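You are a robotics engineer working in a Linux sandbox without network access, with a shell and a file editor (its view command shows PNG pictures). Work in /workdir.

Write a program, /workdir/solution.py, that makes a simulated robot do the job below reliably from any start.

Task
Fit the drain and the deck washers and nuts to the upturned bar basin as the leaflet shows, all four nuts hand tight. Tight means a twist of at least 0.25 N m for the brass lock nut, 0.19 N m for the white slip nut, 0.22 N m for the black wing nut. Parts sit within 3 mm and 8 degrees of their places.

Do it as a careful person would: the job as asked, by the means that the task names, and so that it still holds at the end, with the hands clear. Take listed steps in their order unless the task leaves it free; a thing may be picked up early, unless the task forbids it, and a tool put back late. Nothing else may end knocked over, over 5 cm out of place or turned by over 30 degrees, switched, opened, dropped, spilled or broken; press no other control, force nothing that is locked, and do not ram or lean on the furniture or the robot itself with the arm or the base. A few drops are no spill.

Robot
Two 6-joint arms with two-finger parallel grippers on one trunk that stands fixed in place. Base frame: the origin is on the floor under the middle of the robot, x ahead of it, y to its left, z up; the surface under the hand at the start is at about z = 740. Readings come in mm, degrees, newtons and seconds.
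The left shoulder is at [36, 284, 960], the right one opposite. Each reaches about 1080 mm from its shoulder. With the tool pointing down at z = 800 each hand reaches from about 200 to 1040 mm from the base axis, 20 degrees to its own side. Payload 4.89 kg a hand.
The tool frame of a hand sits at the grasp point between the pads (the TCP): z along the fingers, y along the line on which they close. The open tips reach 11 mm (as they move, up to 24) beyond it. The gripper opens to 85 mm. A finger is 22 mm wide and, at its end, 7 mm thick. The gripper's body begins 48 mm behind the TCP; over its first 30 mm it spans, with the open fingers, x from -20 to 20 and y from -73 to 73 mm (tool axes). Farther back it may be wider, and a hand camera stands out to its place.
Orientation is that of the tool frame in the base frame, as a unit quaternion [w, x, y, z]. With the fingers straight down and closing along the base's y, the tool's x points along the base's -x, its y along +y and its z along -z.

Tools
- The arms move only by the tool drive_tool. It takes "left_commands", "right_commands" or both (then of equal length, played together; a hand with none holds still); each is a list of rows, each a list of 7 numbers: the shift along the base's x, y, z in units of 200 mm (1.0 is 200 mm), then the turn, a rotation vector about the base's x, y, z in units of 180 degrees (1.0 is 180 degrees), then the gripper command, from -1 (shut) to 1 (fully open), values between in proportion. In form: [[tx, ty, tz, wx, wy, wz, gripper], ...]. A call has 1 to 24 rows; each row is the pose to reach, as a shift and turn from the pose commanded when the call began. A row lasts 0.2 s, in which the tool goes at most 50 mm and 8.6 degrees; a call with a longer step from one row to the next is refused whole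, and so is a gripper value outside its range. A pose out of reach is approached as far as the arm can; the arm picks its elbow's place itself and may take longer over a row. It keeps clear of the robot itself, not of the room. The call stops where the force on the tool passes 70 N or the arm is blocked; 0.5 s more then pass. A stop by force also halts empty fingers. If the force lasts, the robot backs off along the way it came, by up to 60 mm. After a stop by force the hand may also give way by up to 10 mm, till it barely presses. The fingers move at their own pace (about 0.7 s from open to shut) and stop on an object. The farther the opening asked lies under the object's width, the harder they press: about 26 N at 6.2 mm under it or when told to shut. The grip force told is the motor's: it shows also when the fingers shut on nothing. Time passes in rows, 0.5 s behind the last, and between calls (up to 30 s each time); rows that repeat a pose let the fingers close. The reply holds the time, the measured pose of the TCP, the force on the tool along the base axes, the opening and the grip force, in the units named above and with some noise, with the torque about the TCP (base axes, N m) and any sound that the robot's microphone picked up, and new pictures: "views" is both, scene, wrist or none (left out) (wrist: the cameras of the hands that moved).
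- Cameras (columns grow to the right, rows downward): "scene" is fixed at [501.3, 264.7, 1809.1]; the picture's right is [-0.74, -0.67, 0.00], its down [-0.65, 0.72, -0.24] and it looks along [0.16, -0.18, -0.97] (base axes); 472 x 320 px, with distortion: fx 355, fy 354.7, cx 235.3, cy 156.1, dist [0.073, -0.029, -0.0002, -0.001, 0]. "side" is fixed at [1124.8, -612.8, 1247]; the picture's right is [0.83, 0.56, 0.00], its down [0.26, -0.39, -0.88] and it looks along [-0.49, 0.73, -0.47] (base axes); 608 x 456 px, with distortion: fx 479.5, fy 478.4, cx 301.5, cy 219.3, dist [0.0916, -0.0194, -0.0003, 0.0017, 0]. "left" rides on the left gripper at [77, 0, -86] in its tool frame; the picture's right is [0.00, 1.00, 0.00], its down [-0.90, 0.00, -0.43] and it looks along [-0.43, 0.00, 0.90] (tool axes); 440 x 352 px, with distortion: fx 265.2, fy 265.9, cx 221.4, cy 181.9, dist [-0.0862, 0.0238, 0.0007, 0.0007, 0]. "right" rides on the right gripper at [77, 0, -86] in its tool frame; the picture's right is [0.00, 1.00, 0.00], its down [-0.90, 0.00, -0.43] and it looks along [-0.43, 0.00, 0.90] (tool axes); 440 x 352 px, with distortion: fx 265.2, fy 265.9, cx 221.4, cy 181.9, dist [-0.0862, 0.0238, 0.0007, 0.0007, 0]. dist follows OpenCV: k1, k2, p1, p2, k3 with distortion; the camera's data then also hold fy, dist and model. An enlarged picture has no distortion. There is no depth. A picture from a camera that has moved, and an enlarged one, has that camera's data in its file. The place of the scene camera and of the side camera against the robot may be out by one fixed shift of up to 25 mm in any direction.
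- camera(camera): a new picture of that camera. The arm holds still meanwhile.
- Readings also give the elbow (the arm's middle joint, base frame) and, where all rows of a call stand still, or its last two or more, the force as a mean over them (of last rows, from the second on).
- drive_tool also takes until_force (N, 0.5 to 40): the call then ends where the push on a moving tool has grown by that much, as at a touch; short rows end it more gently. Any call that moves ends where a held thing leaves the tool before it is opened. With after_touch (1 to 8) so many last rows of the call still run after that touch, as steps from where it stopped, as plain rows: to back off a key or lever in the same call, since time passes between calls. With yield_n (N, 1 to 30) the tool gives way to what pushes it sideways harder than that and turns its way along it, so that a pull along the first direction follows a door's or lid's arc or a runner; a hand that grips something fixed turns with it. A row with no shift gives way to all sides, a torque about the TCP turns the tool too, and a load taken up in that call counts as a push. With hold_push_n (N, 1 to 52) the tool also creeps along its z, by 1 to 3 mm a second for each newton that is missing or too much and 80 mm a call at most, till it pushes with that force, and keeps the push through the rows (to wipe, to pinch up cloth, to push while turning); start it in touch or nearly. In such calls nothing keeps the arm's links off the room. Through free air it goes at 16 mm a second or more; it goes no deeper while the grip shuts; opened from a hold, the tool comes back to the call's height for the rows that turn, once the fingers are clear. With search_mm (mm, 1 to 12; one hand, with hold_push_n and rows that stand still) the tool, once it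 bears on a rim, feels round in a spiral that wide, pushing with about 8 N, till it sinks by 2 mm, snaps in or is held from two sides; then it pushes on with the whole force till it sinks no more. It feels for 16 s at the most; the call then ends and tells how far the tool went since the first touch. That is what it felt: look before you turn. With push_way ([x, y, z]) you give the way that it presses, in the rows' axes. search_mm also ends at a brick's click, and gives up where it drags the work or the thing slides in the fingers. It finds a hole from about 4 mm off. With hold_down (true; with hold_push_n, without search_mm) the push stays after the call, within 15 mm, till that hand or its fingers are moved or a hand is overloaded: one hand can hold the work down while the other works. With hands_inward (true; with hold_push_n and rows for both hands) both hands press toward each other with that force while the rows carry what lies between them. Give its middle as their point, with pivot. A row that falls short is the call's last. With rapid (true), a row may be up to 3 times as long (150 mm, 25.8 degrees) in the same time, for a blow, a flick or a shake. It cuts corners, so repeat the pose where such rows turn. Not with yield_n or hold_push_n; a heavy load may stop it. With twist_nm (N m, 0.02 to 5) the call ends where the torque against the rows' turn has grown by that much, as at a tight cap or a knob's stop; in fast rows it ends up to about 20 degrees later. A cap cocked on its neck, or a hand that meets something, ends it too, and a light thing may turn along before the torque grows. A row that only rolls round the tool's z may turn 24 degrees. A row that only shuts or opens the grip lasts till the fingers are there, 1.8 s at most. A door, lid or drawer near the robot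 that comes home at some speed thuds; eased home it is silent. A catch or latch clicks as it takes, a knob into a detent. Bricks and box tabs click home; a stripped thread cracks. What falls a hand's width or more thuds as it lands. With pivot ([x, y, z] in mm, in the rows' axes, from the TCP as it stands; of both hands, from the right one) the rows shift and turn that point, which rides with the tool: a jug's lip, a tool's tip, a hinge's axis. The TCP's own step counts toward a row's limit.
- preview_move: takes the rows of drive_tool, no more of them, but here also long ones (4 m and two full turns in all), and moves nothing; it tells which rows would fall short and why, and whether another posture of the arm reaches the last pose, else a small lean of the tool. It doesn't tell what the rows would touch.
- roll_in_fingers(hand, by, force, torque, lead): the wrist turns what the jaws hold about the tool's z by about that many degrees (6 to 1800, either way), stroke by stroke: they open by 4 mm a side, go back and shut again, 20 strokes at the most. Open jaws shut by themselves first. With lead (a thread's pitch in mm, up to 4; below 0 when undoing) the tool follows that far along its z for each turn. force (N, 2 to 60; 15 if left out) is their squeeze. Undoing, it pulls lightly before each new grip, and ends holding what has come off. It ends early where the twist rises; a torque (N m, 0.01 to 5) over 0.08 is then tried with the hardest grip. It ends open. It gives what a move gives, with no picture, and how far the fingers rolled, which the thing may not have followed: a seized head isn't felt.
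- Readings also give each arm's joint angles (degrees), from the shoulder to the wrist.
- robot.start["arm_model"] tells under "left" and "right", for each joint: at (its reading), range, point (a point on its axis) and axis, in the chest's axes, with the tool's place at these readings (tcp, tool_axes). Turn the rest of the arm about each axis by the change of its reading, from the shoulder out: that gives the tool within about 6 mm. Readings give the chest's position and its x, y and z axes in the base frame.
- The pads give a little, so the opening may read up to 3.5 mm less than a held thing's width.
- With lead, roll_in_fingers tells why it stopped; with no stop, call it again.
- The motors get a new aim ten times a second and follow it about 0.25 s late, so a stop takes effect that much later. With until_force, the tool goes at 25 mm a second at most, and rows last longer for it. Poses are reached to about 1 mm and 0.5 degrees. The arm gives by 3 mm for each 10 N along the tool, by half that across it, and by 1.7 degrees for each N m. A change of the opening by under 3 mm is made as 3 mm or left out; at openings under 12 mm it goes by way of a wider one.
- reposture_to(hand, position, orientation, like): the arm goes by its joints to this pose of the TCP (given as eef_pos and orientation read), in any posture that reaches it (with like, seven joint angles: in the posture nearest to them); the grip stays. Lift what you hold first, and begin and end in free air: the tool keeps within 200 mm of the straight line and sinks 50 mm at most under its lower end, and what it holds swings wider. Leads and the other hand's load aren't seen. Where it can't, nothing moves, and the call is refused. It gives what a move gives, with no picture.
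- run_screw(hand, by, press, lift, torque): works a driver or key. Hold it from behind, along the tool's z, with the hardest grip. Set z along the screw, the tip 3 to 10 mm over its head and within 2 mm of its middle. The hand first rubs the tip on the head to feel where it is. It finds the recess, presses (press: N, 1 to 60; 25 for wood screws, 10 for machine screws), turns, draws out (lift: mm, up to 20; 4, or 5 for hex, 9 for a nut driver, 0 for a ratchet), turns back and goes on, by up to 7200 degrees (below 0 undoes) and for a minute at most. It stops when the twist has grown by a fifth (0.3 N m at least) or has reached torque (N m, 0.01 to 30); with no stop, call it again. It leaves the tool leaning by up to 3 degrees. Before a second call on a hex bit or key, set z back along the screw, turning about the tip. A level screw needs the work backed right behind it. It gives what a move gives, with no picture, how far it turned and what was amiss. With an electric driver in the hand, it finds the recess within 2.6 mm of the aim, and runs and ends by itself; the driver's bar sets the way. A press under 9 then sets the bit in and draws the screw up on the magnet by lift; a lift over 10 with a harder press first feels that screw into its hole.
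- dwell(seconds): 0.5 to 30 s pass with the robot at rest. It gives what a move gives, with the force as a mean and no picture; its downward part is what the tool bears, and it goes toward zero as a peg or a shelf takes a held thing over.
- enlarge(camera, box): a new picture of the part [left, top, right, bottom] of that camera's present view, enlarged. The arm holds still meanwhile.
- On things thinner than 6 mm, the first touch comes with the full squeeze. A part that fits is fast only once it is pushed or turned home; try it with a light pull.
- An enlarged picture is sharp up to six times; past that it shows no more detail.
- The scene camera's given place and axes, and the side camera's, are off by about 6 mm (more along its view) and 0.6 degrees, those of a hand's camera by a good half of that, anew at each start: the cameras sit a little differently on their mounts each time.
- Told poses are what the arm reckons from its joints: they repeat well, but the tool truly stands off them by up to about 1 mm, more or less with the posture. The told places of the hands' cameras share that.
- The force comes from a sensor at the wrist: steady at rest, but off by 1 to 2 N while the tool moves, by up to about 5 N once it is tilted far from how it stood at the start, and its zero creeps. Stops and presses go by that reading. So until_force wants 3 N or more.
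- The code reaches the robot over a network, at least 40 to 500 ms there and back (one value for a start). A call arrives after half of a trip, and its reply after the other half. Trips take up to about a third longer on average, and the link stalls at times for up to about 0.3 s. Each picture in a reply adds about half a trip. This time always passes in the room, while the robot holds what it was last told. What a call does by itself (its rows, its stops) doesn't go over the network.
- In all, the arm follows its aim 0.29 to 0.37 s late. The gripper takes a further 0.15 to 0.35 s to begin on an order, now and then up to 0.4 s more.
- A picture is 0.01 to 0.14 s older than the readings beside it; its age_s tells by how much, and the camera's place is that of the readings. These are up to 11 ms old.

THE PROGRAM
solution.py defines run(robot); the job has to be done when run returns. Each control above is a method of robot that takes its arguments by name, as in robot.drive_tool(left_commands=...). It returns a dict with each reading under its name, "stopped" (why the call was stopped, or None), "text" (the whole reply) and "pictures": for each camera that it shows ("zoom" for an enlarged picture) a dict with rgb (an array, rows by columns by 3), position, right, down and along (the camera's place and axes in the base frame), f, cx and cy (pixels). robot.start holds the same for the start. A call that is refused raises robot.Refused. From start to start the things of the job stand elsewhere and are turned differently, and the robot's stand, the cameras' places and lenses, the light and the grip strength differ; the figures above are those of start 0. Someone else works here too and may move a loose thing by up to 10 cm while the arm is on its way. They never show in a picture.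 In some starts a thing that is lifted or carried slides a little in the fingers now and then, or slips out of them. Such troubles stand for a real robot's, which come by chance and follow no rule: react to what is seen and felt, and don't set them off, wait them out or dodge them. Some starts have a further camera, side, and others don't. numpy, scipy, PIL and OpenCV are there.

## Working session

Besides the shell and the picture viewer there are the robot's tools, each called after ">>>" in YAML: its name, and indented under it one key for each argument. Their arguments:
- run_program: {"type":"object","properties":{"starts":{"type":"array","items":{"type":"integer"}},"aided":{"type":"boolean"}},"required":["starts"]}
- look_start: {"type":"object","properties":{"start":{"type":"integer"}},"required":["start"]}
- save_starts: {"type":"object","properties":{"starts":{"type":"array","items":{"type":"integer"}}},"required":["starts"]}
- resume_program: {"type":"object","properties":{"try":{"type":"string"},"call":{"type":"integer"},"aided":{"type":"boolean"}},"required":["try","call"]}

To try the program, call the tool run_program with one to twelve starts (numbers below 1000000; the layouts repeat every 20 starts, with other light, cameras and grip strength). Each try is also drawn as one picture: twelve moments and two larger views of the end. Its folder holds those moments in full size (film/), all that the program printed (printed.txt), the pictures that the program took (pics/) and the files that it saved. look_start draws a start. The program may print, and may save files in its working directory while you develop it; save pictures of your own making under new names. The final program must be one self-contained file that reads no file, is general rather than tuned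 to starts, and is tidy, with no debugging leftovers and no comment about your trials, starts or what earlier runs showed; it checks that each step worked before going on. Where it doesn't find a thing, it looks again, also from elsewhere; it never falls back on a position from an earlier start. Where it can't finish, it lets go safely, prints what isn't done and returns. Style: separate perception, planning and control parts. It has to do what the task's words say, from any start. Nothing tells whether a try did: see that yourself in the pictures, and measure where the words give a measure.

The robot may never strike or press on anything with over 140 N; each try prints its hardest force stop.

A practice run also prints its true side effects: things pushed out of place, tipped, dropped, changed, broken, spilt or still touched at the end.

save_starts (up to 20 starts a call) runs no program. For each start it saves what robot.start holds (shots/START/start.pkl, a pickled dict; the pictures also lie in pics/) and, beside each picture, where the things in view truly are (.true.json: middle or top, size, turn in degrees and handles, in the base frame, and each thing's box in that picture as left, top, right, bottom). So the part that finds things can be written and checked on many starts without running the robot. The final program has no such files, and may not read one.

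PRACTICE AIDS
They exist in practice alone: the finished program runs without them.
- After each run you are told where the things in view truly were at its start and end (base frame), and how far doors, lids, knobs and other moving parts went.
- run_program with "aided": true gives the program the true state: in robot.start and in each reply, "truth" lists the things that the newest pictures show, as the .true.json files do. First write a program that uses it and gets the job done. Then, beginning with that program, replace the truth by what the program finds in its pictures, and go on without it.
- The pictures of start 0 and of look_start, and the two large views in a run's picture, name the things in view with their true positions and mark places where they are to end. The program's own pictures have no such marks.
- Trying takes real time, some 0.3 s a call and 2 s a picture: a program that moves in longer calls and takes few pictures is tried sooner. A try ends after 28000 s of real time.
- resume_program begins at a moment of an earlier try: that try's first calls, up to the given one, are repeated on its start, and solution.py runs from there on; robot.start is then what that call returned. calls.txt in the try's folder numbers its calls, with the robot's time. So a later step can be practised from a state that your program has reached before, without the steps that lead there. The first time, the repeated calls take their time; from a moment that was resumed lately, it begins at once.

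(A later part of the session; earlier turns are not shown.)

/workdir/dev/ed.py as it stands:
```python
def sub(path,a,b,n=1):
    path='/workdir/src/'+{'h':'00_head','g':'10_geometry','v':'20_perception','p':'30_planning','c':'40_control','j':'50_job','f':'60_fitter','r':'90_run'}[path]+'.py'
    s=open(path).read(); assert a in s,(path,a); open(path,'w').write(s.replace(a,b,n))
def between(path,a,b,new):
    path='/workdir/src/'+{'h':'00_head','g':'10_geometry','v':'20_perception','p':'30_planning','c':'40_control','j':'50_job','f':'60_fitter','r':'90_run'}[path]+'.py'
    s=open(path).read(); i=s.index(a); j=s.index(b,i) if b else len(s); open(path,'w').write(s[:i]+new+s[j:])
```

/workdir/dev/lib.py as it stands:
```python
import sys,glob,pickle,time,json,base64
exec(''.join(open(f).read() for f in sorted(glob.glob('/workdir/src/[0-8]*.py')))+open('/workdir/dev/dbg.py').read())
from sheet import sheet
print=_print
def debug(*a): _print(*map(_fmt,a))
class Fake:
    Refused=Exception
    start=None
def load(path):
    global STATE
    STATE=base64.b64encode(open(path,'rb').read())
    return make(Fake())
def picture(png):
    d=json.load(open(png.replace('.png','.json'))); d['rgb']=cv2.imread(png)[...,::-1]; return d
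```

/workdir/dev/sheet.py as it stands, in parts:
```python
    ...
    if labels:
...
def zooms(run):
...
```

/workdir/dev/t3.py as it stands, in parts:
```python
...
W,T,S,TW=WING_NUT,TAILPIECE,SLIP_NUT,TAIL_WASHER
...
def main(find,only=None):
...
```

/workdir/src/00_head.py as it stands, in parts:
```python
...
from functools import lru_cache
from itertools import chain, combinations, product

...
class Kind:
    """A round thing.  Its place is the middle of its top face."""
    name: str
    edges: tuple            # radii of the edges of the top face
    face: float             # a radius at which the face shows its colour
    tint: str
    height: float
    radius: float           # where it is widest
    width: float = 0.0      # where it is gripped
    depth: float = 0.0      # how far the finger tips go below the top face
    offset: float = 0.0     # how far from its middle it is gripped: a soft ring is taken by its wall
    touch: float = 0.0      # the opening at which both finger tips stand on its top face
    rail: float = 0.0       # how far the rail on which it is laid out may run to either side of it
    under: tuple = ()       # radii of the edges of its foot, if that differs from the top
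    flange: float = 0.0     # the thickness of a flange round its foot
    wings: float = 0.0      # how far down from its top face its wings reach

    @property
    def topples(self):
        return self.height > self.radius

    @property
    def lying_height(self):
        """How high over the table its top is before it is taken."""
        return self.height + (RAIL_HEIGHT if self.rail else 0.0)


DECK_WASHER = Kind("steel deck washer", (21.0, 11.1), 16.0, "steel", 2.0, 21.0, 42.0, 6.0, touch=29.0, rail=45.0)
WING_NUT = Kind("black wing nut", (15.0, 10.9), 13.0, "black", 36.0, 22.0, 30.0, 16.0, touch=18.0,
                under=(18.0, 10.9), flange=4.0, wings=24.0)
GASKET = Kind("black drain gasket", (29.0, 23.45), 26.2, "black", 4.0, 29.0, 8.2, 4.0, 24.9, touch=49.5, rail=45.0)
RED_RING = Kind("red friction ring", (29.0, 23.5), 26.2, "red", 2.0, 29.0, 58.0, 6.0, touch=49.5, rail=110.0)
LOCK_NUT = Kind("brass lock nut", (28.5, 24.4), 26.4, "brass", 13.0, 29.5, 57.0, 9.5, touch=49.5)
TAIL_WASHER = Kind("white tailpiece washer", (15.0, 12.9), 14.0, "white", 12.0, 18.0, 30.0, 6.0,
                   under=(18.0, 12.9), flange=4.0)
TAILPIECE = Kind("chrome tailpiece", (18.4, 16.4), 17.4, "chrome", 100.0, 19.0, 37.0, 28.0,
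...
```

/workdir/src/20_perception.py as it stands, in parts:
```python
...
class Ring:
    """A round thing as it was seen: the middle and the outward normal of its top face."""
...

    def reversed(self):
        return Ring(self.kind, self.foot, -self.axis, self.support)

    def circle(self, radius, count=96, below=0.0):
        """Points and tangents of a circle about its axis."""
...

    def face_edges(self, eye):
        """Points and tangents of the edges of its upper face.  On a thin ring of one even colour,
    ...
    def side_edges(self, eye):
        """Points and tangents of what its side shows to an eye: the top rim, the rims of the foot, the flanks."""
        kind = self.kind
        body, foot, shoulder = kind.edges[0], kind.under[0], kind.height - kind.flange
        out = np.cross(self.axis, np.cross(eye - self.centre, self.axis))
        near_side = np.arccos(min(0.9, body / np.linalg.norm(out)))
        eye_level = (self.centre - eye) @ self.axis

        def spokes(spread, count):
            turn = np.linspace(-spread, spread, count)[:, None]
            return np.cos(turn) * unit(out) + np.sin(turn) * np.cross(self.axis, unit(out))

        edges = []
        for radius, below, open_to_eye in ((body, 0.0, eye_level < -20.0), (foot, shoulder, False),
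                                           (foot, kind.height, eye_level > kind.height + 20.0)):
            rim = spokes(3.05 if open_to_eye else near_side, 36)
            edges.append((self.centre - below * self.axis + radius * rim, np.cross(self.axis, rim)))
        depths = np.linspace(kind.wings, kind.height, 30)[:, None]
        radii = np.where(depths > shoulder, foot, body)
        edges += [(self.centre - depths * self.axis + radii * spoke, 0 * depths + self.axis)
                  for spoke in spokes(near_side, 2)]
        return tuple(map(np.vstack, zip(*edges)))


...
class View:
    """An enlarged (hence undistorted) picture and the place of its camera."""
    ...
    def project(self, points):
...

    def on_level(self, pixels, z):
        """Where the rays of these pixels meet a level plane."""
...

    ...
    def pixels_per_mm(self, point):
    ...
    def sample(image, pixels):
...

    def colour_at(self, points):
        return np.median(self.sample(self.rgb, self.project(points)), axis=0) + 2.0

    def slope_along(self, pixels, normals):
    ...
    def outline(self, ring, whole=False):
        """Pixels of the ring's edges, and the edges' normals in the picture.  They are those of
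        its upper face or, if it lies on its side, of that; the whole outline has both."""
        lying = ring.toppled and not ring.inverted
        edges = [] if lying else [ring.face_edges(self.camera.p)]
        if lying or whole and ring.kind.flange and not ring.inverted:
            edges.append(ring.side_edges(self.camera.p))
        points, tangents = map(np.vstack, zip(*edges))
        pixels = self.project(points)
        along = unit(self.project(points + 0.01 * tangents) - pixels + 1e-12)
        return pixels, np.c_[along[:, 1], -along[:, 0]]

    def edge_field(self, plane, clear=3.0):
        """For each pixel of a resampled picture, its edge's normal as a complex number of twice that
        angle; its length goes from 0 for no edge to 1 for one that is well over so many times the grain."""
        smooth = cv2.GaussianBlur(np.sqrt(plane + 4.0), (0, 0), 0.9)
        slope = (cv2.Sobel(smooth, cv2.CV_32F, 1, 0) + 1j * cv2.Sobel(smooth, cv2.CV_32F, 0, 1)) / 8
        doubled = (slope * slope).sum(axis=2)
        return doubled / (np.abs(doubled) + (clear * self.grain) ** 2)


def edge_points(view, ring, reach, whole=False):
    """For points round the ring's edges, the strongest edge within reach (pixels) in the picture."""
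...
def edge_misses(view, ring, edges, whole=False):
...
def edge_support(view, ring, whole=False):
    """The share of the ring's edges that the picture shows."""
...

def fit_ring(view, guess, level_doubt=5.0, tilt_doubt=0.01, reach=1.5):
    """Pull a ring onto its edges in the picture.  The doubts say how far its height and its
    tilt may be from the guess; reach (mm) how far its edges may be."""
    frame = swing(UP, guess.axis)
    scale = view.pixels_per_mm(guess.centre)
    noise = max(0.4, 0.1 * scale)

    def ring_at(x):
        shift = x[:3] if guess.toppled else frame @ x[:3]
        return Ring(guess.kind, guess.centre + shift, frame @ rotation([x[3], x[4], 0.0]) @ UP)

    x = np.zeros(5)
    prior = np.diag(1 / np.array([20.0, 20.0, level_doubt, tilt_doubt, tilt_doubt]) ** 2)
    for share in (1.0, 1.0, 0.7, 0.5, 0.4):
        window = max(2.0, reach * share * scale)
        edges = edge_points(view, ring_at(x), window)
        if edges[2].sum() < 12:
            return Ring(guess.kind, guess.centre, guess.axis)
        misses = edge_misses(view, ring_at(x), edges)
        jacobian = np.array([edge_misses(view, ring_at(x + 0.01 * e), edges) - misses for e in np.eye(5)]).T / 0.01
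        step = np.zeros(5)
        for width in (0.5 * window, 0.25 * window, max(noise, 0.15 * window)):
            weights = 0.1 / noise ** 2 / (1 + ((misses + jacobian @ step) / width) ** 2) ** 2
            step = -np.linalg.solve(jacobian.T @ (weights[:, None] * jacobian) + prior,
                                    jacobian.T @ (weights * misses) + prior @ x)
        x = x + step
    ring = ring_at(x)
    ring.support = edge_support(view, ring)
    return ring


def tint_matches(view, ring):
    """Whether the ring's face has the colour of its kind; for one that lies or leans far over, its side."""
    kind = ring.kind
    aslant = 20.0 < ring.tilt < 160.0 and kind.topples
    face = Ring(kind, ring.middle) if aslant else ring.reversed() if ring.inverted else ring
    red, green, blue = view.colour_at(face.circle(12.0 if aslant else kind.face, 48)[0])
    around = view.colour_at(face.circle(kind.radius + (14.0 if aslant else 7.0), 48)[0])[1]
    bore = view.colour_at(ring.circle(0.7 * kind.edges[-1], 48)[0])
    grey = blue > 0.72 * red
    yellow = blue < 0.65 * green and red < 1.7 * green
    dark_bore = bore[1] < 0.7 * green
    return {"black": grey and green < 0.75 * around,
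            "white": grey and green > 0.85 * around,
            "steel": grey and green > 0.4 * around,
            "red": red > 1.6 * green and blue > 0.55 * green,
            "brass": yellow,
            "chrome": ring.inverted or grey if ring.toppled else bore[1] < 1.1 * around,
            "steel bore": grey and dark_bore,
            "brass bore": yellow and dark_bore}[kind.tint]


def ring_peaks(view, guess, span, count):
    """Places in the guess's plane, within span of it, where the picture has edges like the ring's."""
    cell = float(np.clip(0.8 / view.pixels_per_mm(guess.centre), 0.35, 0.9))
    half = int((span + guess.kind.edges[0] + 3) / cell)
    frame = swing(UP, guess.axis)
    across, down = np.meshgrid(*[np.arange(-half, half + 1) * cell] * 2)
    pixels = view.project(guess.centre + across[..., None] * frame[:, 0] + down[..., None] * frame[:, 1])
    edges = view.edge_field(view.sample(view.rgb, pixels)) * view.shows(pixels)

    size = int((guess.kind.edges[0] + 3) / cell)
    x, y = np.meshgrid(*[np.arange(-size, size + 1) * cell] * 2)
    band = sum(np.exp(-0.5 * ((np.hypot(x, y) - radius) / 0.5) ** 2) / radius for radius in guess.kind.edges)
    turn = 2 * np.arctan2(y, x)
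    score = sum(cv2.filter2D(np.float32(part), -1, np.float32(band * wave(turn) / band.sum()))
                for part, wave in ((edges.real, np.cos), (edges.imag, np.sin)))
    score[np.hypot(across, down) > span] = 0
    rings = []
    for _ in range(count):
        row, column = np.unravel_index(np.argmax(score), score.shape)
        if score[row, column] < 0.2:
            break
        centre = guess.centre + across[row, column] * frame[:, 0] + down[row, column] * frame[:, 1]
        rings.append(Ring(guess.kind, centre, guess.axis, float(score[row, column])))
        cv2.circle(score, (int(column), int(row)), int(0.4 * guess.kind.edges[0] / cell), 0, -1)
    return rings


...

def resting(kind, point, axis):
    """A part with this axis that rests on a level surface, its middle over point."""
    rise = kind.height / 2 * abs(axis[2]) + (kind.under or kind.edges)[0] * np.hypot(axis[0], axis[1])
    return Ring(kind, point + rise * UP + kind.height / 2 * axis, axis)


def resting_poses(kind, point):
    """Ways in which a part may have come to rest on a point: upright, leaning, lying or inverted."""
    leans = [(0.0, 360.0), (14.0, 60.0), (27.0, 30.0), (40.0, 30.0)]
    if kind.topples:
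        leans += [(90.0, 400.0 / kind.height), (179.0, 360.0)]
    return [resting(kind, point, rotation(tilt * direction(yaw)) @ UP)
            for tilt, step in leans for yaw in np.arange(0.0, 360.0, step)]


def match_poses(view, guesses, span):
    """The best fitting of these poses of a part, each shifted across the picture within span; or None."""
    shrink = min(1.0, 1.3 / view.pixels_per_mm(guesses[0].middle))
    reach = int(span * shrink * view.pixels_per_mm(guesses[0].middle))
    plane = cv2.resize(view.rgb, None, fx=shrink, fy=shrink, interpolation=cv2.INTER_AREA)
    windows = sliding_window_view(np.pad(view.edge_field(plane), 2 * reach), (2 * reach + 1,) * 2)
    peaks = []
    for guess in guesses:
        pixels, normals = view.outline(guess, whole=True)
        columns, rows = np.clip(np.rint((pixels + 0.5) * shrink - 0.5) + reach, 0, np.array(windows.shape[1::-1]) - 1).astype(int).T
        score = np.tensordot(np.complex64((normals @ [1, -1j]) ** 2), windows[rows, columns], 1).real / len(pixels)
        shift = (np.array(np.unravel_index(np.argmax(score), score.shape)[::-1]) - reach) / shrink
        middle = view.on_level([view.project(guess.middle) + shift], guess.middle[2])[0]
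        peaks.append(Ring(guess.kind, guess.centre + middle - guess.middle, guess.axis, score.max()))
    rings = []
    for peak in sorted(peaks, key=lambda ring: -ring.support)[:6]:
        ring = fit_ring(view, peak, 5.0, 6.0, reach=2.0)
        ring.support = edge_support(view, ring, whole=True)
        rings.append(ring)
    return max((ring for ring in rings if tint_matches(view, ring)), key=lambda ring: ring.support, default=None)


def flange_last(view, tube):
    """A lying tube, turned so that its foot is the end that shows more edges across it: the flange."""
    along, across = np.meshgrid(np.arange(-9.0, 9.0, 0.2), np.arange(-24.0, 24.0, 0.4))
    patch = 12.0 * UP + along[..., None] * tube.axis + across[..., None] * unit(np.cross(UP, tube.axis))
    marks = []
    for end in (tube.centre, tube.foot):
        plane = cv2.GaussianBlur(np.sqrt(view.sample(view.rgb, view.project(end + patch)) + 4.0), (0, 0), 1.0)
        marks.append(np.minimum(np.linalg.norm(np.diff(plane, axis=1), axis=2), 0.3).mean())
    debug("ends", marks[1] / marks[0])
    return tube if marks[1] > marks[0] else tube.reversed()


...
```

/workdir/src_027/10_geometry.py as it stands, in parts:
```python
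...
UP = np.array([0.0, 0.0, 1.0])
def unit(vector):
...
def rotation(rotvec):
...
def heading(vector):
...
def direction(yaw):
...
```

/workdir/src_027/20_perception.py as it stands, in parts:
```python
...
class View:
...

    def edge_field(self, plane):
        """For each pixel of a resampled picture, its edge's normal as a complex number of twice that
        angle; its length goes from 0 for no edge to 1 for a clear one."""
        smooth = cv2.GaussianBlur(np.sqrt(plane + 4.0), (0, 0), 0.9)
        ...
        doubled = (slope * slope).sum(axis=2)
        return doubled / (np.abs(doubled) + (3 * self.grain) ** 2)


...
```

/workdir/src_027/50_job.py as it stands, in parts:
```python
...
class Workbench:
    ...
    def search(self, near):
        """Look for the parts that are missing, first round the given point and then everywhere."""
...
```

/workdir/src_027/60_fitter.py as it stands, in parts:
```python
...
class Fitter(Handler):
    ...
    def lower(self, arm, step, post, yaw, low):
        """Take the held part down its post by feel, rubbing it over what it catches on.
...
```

View /workdir/tmp/a.png

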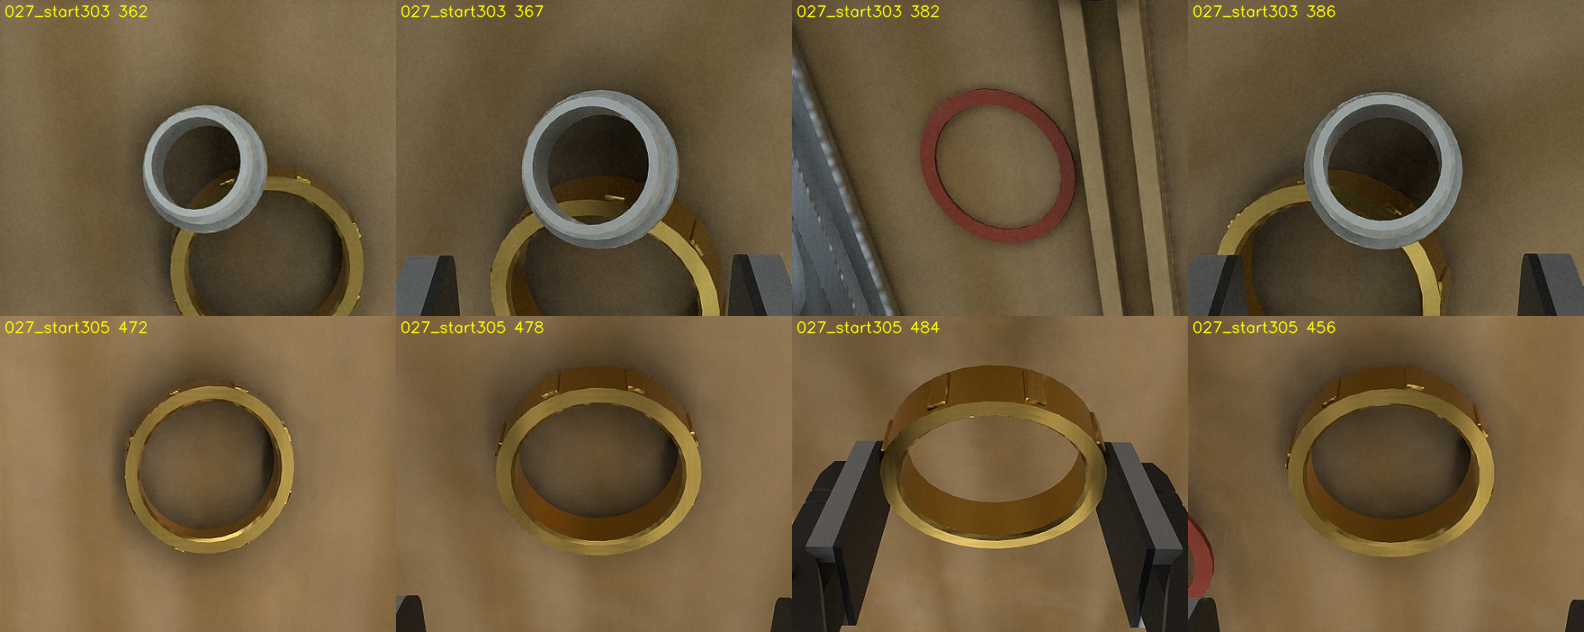

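```bash
cd /workdir/dev && python3 - <<'E'
from ed import *
sub('h','''    @property
    def lying_height''','''    @property
    def thin(self):
        """Flat finger tips ride over such a part where it lies on a bare surface."""
        return self.height < 3.0

    @property
    def lying_height''')
between('v','''    @property
    def toppled(self):''','    def reversed(self):','''    @property
    def level(self):
        return self.tilt < 8.0

    @property
    def toppled(self):
        """Whether it is too far over to be taken by its top."""
        return self.tilt > 35.0 and not self.kind.offset

    @property
    def lying(self):
        return 60.0 < self.tilt < 135.0 and bool(self.kind.under)

    @property
    def inverted(self):
        return self.tilt >= 135.0 and bool(self.kind.under)

''')
sub('v','near_side, 36)','near_side, 40)')
sub('v','np.linspace(kind.wings, kind.height, 30)','np.linspace(kind.wings, kind.height, 36)')
sub('v','''        lying = ring.toppled and not ring.inverted
        edges = [] if lying else [ring.face_edges(self.camera.p)]
        if lying or whole and ring.kind.flange and not ring.inverted:
            edges.append(ring.side_edges(self.camera.p))
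        points, tangents = map(np.vstack, zip(*edges))
''','''        eye = self.camera.p
        edges = [ring.side_edges(eye) if ring.lying else ring.face_edges(eye)]
        if whole and ring.kind.flange:
            edges.append(ring.face_edges(eye) if ring.inverted else ring.side_edges(eye))
        points, tangents = map(np.vstack, zip(*edges))
''')
sub('v','def edge_field(self, plane, clear=3.0):','def edge_field(self, plane):')
sub('v','1 for one that is well over so many times the grain."""','1 for a clear one."""')
sub('v','(clear * self.grain) ** 2','(3 * self.grain) ** 2')
sub('v','def fit_ring(view, guess, level_doubt=5.0, tilt_doubt=0.01, reach=1.5):','def fit_ring(view, guess, level_doubt=5.0, tilt_doubt=0.01, reach=1.5, whole=False):')
sub('v','x[:3] if guess.toppled else','x[:3] if guess.lying else')
sub('v','edges = edge_points(view, ring_at(x), window)','edges = edge_points(view, ring_at(x), window, whole)')
sub('v','''        misses = edge_misses(view, ring_at(x), edges)
        jacobian = np.array([edge_misses(view, ring_at(x + 0.01 * e), edges) - misses for e in np.eye(5)]).T / 0.01
''','''        misses = edge_misses(view, ring_at(x), edges, whole)
        jacobian = np.array([edge_misses(view, ring_at(x + step), edges, whole) - misses
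                             for step in 0.01 * np.eye(5)]).T / 0.01
''')
sub('v','ring.support = edge_support(view, ring)\n','ring.support = edge_support(view, ring, whole)\n')
sub('v','''    def colour_at(self, points):
        return np.median(self.sample(self.rgb, self.project(points)), axis=0) + 2.0
''','''    def colours_at(self, points):
        return self.sample(self.rgb, self.project(points)) + 2.0
''')
between('v','def tint_matches','def ring_peaks','''def tint_matches(view, ring):
    """Whether the ring's face has the colour of its kind; for one that lies or leans far over, its side."""
    kind = ring.kind
    face = ring.reversed() if ring.inverted else ring
    aslant = ring.lying or kind.topples and face.tilt > 20.0
    if aslant:
        across = unit(np.cross(ring.axis, view.camera.p - ring.middle))
        face = Ring(kind, ring.middle)
        colours = view.colours_at(ring.middle + np.linspace(-13.0, 13.0, 27)[:, None] * across)
    else:
        colours = view.colours_at(face.circle(kind.face, 48)[0])
    red, green, blue = np.median(colours, axis=0)
    around, bore = (np.median(view.colours_at(face.circle(radius, 48)[0])[:, 1])
                    for radius in (kind.radius + (14.0 if aslant else 7.0), 0.7 * kind.edges[-1]))
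    grey = blue > 0.72 * red
    ruddy = red > 1.6 * green and blue > 0.55 * green
    yellow = blue < 0.65 * green and red < 1.7 * green
    streaked = colours[:, 1].std() > 0.2 * colours[:, 1].mean()
    return {"black": grey and green < 0.75 * around,
            "white": grey and green > 0.85 * around,
            "steel": grey and green > 0.4 * around,
            "red": ruddy,
            "brass": yellow,
            "chrome": grey and streaked if aslant else bore < 1.1 * around and not ruddy,
            "steel bore": grey and bore < 0.7 * green,
            "brass bore": yellow and bore < 0.7 * green}[kind.tint]


''')
between('v','def resting(kind','def flange_last','''def resting(kind, point, axis):
    """A part with this axis that rests on a level surface, its middle over point."""
    top, foot = (radii[0] * np.hypot(axis[0], axis[1]) + side * kind.height / 2 * axis[2]
                 for radii, side in ((kind.edges, -1), (kind.under or kind.edges, 1)))
    return Ring(kind, point + max(top, foot) * UP + kind.height / 2 * axis, axis)


def resting_poses(kind, point):
    """Ways in which a part may have come to rest on a point: upright, leaning, lying or inverted."""
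    tilts = [(tilt, 13.0) for tilt in (0.0, 13.0, 26.0, 39.0, 52.0)]
    if kind.under:
        lying = 90.0 + np.degrees(np.arctan2(kind.under[0] - kind.edges[0], kind.height - kind.flange))
        step = min(8.0, 290.0 / kind.height)
        tilts += [(lying - 26.0, step), (lying - 13.0, step), (lying, step), (179.0, step)]
    return [resting(kind, point, rotation(tilt * direction(yaw)) @ UP) for tilt, step in tilts
            for yaw in np.linspace(0.0, 360.0, max(1, int(360.0 * np.sin(np.radians(tilt)) / step)), endpoint=False)]


def match_poses(view, guesses, span):
    """The best fitting of these poses of a part, each shifted across the picture within span; or None.
    A fit may come out higher than its guess, since a part can lie on another, but hardly lower."""
    scale = view.pixels_per_mm(guesses[0].middle)
    shrink = min(1.0, (1.0 if span > 20.0 else 1.5) / scale)
    reach = int(span * shrink * scale)
    plane = cv2.resize(view.rgb, None, fx=shrink, fy=shrink, interpolation=cv2.INTER_AREA)
    windows = sliding_window_view(np.pad(view.edge_field(plane), 2 * reach), (2 * reach + 1,) * 2)
    peaks = []
    for guess in guesses:
        pixels, normals = view.outline(guess, whole=True)
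        cells = np.clip(np.rint((pixels + 0.5) * shrink - 0.5) + reach, 0, np.array(windows.shape[1::-1]) - 1)
        columns, rows = cells.astype(int).T
        score = np.tensordot(np.complex64((normals @ [1, -1j]) ** 2), windows[rows, columns], 1).real / len(pixels)
        shift = (np.array(np.unravel_index(np.argmax(score), score.shape)[::-1]) - reach) / shrink
        middle = view.on_level([view.project(guess.middle) + shift], guess.middle[2])[0]
        peaks.append(Ring(guess.kind, guess.centre + middle - guess.middle, guess.axis, score.max()))
    peaks = (peak for peak in sorted(peaks, key=lambda ring: -ring.support) if tint_matches(view, peak))
    fits = [(fit_ring(view, peak, 5.0, 6.0, reach=2.0, whole=True), peak) for peak in islice(peaks, 12)]
    return max((ring for ring, peak in fits if ring.middle[2] > peak.middle[2] - 6.0 and tint_matches(view, ring)),
               key=lambda ring: ring.support, default=None)


def find_resting(view, kind, place, span):
    """A part that rests in any attitude within span of a place, or None."""
    ring = match_poses(view, resting_poses(kind, place), span)
    if ring is not None and ring.support < 0.7:
        again = match_poses(view, resting_poses(kind, np.r_[ring.middle[:2], place[2]]), 9.0)
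        ring = again if again is not None and again.support > ring.support else ring
    debug("resting", kind.name, ring and (ring.middle, ring.tilt, heading(ring.axis), ring.support))
    if ring is not None and ring.lying and kind.tint == "chrome":
        return flange_last(view, ring) if ring.support > 0.33 else None
    return ring if ring is not None and ring.support > 0.55 else None


''')
sub('h','from itertools import chain, combinations, product','from itertools import chain, combinations, islice, product')
E
cat > t7.py <<'E'
from t3 import *
import lib,sys
lib.debug=lambda *a:None
if len(sys.argv)>1: main(lambda v,kind,pl: find_resting(v,kind,pl+2*UP,35.))
else:
  for run,calls,P in [('024_start203',[15,56],(707,479)),('024_start207',[15,545],(548,405)),('027_start303',[15,358,362,367,377,386],(706,477)),('027_start312',[439,443],(554,398)),('027_start303',[359,382],(668,347))]:
    z=zooms('../runs/'+run); log=open(f'../runs/{run}/log.txt').read()
    cor=np.array([float(x) for x in re.search(r'calibrated left [^\[]*\[([^\]]*)\]',log)[1].split()])
    for k in calls:
        v=View(picture(z[k]),cor); r=find_resting(v,TW if P[0]!=668 else T,np.array([P[0]+4,P[1]-3,744.]),18.)
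        print(run,k,r and (r.middle,round(r.tilt),round(heading(r.axis)),round(r.support,2)))
E
export OMP_NUM_THREADS=1; python3 t7.py > ../tmp/o_b.txt & python3 t7.py a | sed 's/array//' | cut -c1-480; wait; cat ../tmp/o_b.txt
```

```text
303 137 black wing nut (903.5, 335.5, 757) 95 -89 -> None 1.6
312 97 black wing nut (646, -40, 765) 42 180 -> None 1.4
312 105 black wing nut (646, -40, 765) 42 180 -> None 1.5
312 131 black wing nut (646, -40, 765) 42 180 -> None 1.5
312 197 black wing nut (646, -40, 765) 42 180 -> None 1.8
312 205 black wing nut (646, -40, 765) 42 180 -> None 1.8
312 210 black wing nut (646, -40, 765) 42 180 -> None 1.8
310 436 chrome tailpiece (667, -183, 773) 90 173 -> (([ 667.4, -184.5,  780.2]), 112, 173, 0.41) 2.6
0.73 0.79 0.71 0.67 0.81 0.73 0.80 0.81 0.81 0.73 0.71 0.71 0.64 0.81 0.77 0.81 0.72 0.62 0.61 0.72 0.68 0.85 0.76 0.83 0.68 0.82 0.67 0.79 0.79 0.74 0.48 0.46 0.52 0.54 0.55 0.55 0.51 0.50 0.49 0.49 0.51 0.52 0.52 0.41 0.47 0.45 0.44 0.52 0.50 0.92 0.49 0.52 0.48 0.44 0.86 0.88 0.86 0.91 0.8
024_start203 15 (array([707.8, 478. , 755. ]), 30, -148, 0.86)
024_start203 56 (array([707.4, 478.5, 754. ]), 30, -150, 0.85)
024_start207 15 (array([546.3, 404.7, 752.4]), 25, 179, 0.93)
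024_start207 545 (array([547.1, 403.8, 752.3]), 25, -180, 0.97)
027_start303 15 (array([706.8, 477.7, 753.9]), 29, -149, 0.87)
027_start303 358 (array([706.3, 477.8, 754.1]), 29, -149, 0.93)
027_start303 362 (array([706.4, 477.7, 754.7]), 29, -149, 0.91)
027_start303 367 (array([706.5, 477.5, 754.7]), 29, -149, 0.9)
027_start303 377 (array([708.2, 474.7, 754.7]), 29, -143, 0.94)
027_start303 386 (array([710.1, 475.8, 751.3]), 14, -156, 0.74)
027_start312 439 (array([554.7, 398.6, 753.6]), 25, -171, 0.95)
027_start312 443 (array([554.5, 398.3, 753.5]), 23, -173, 0.94)
027_start303 359 None
027_start303 382 None
```

```bash
cd /workdir; wc -l src/*.py; cat src/00_head.py src/10_geometry.py
```

```text
   105 src/00_head.py
    86 src/10_geometry.py
   518 src/20_perception.py
   474 src/30_planning.py
   148 src/40_control.py
   283 src/50_job.py
   413 src/60_fitter.py
    15 src/90_run.py
  2042 total
"""Fit the deck washers, the wing nuts and the drain to an upturned bar basin, as its leaflet shows.

The file has five parts: the catalogue of things, geometry, perception, planning and control,
and at the end the job that ties them together.  Lengths are in mm and angles in degrees.
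"""
from collections import Counter
from contextlib import suppress
from dataclasses import dataclass, field
from functools import lru_cache
from itertools import chain, combinations, islice, product

import cv2
import numpy as np
from numpy.lib.stride_tricks import sliding_window_view
from scipy.optimize import least_squares
from scipy.spatial.transform import Rotation

# ======================================================================================
# Catalogue
# ======================================================================================

TABLE_Z = 740.0
RAIL_HEIGHT, RAIL_HALF_WIDTH = 12.0, 14.0

# The basin, about its drain: u runs toward the tap shanks, v across; heights are over the table.
DECK_U, DECK_V, DECK_HEIGHT = (-123.0, 207.0), 160.0, 8.0
BOWL_U, BOWL_V, BOWL_HEIGHT = 102.0, 143.0, 128.0
SHANK_U, SHANK_V = 166.8, 75.0
THREAD_PITCH, THREAD_LENGTH = 2.0, 8.5
DRAIN_RIM = 3.0         # the rim stands this far over the bore

SEAT_TOLERANCE = 2.5
TWIST_AIM, TWIST_LEAST = 2.0, 1.35      # multiples of the twist at which a nut is tight


@dataclass(frozen=True, eq=False)
class Kind:
    """A round thing.  Its place is the middle of its top face."""
    name: str
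    edges: tuple            # radii of the edges of the top face
    face: float             # a radius at which the face shows its colour
    tint: str
    height: float
    radius: float           # where it is widest
    width: float = 0.0      # where it is gripped
    depth: float = 0.0      # how far the finger tips go below the top face
    offset: float = 0.0     # how far from its middle it is gripped: a soft ring is taken by its wall
    touch: float = 0.0      # the opening at which both finger tips stand on its top face
    rail: float = 0.0       # how far the rail on which it is laid out may run to either side of it
    under: tuple = ()       # radii of the edges of its foot, if that differs from the top
    flange: float = 0.0     # the thickness of a flange round its foot
    wings: float = 0.0      # how far down from its top face its wings reach

    @property
    def topples(self):
        return self.height > self.radius

    @property
    def thin(self):
        """Flat finger tips ride over such a part where it lies on a bare surface."""
        return self.height < 3.0

    @property
    def lying_height(self):
        """How high over the table its top is before it is taken."""
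        return self.height + (RAIL_HEIGHT if self.rail else 0.0)


DECK_WASHER = Kind("steel deck washer", (21.0, 11.1), 16.0, "steel", 2.0, 21.0, 42.0, 6.0, touch=29.0, rail=45.0)
WING_NUT = Kind("black wing nut", (15.0, 10.9), 13.0, "black", 36.0, 22.0, 30.0, 16.0, touch=18.0,
                under=(18.0, 10.9), flange=4.0, wings=24.0)
GASKET = Kind("black drain gasket", (29.0, 23.45), 26.2, "black", 4.0, 29.0, 8.2, 4.0, 24.9, touch=49.5, rail=45.0)
RED_RING = Kind("red friction ring", (29.0, 23.5), 26.2, "red", 2.0, 29.0, 58.0, 6.0, touch=49.5, rail=110.0)
LOCK_NUT = Kind("brass lock nut", (28.5, 24.4), 26.4, "brass", 13.0, 29.5, 57.0, 9.5, touch=49.5)
TAIL_WASHER = Kind("white tailpiece washer", (15.0, 12.9), 14.0, "white", 12.0, 18.0, 30.0, 6.0,
                   under=(18.0, 12.9), flange=4.0)
TAILPIECE = Kind("chrome tailpiece", (18.4, 16.4), 17.4, "chrome", 100.0, 19.0, 37.0, 28.0,
                 under=(21.0, 16.4), flange=2.0)
SLIP_NUT = Kind("white slip nut", (27.0, 19.4), 23.2, "white", 17.0, 28.0, 54.0, 12.0, touch=45.0, under=(27.0, 21.5))
DRAIN = Kind("drain", (12.9,), 16.0, "steel bore", 161.0, 22.5)
SHANK = Kind("tap shank", (6.45,), 8.2, "brass bore", 36.0, 10.5)


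@dataclass(frozen=True, eq=False)
class Step:
    """One line of the leaflet.  Heights are those of the part's foot over the table."""
    kind: Kind
    post: Kind              # what the part goes on to
    entry: float            # where it meets that
    carry: float            # how far down the fingers have to take it at least
    seat: float             # where it ends
    twist: float = 0.0      # N m at which a nut is tight
    shank: int = 0          # on which of the two


LEAFLET = [Step(DECK_WASHER, SHANK, 36.0, 26.0, 8.0, shank=0),
           Step(DECK_WASHER, SHANK, 36.0, 26.0, 8.0, shank=1),
           Step(WING_NUT, SHANK, 36.0, 20.0, 10.0, 0.22, shank=0),
           Step(WING_NUT, SHANK, 36.0, 20.0, 10.0, 0.22, shank=1),
           Step(GASKET, DRAIN, 164.0, 172.0, 128.0),
           Step(RED_RING, DRAIN, 164.0, 142.0, 132.0),
           Step(LOCK_NUT, DRAIN, 164.0, 147.5, 134.0, 0.25),
           Step(TAIL_WASHER, DRAIN, 164.0, 163.0, 161.0),
           Step(TAILPIECE, TAIL_WASHER, 173.0, 167.0, 165.0),
           Step(SLIP_NUT, TAILPIECE, 265.0, 210.0, 154.5, 0.19)]

# ======================================================================================
# Geometry
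# ======================================================================================

UP = np.array([0.0, 0.0, 1.0])


def unit(vector):
    vector = np.asarray(vector, float)
    return vector / np.linalg.norm(vector, axis=-1, keepdims=True)


def rotation(rotvec):
    return cv2.Rodrigues(np.radians(np.asarray(rotvec, float)))[0]


def rotvec_of(matrix):
    return Rotation.from_matrix(matrix).as_rotvec(degrees=True)


def angle_between(a, b):
    return float(np.degrees(np.arctan2(np.linalg.norm(np.cross(a, b)), np.dot(a, b))))


def swing(a, b):
    """The smallest rotation that takes direction a to direction b."""
    normal = np.cross(a, b)
    if np.linalg.norm(normal) < 1e-9:
        return np.eye(3)
    return rotation(unit(normal) * angle_between(a, b))


def heading(vector):
    return float(np.degrees(np.arctan2(vector[1], vector[0])))


def direction(yaw):
    return np.array([np.cos(np.radians(yaw)), np.sin(np.radians(yaw)), 0.0])


def wrap(angle, period=360.0):
    return (angle + period / 2) % period - period / 2


def flat_distance(a, b):
    return float(np.hypot(a[0] - b[0], a[1] - b[1]))


def tool_axes(yaw, pitch=0.0):
    """The tool pointing down, its fingers raised by pitch toward yaw, its camera trailing."""
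    return rotation(yaw * UP) @ rotation([0.0, -pitch, 0.0]) @ np.diag([-1.0, 1.0, -1.0])


@dataclass(frozen=True, eq=False)
class Pose:
    """A frame: its origin and its axes (as columns) in the base frame."""
    p: np.ndarray
    R: np.ndarray

    def to_base(self, points):
        return np.asarray(points, float) @ self.R.T + self.p

    def to_local(self, points):
        return (np.asarray(points, float) - self.p) @ self.R

    def then(self, other):
        """The other pose, given in this frame, in the base frame."""
        return Pose(self.to_base(other.p), self.R @ other.R)

    def inverse(self):
        return Pose(-self.p @ self.R, self.R.T)

    def shifted(self, by):
        return Pose(self.p + by, self.R)

    def turned(self, matrix, about):
        return Pose(about + matrix @ (self.p - about), matrix @ self.R)

    def near(self, other):
        return np.linalg.norm(other.p - self.p) < 0.5 and np.linalg.norm(other.R - self.R) < 0.005

    @property
    def yaw(self):
        return heading(self.R[:, 1]) - 90.0
```

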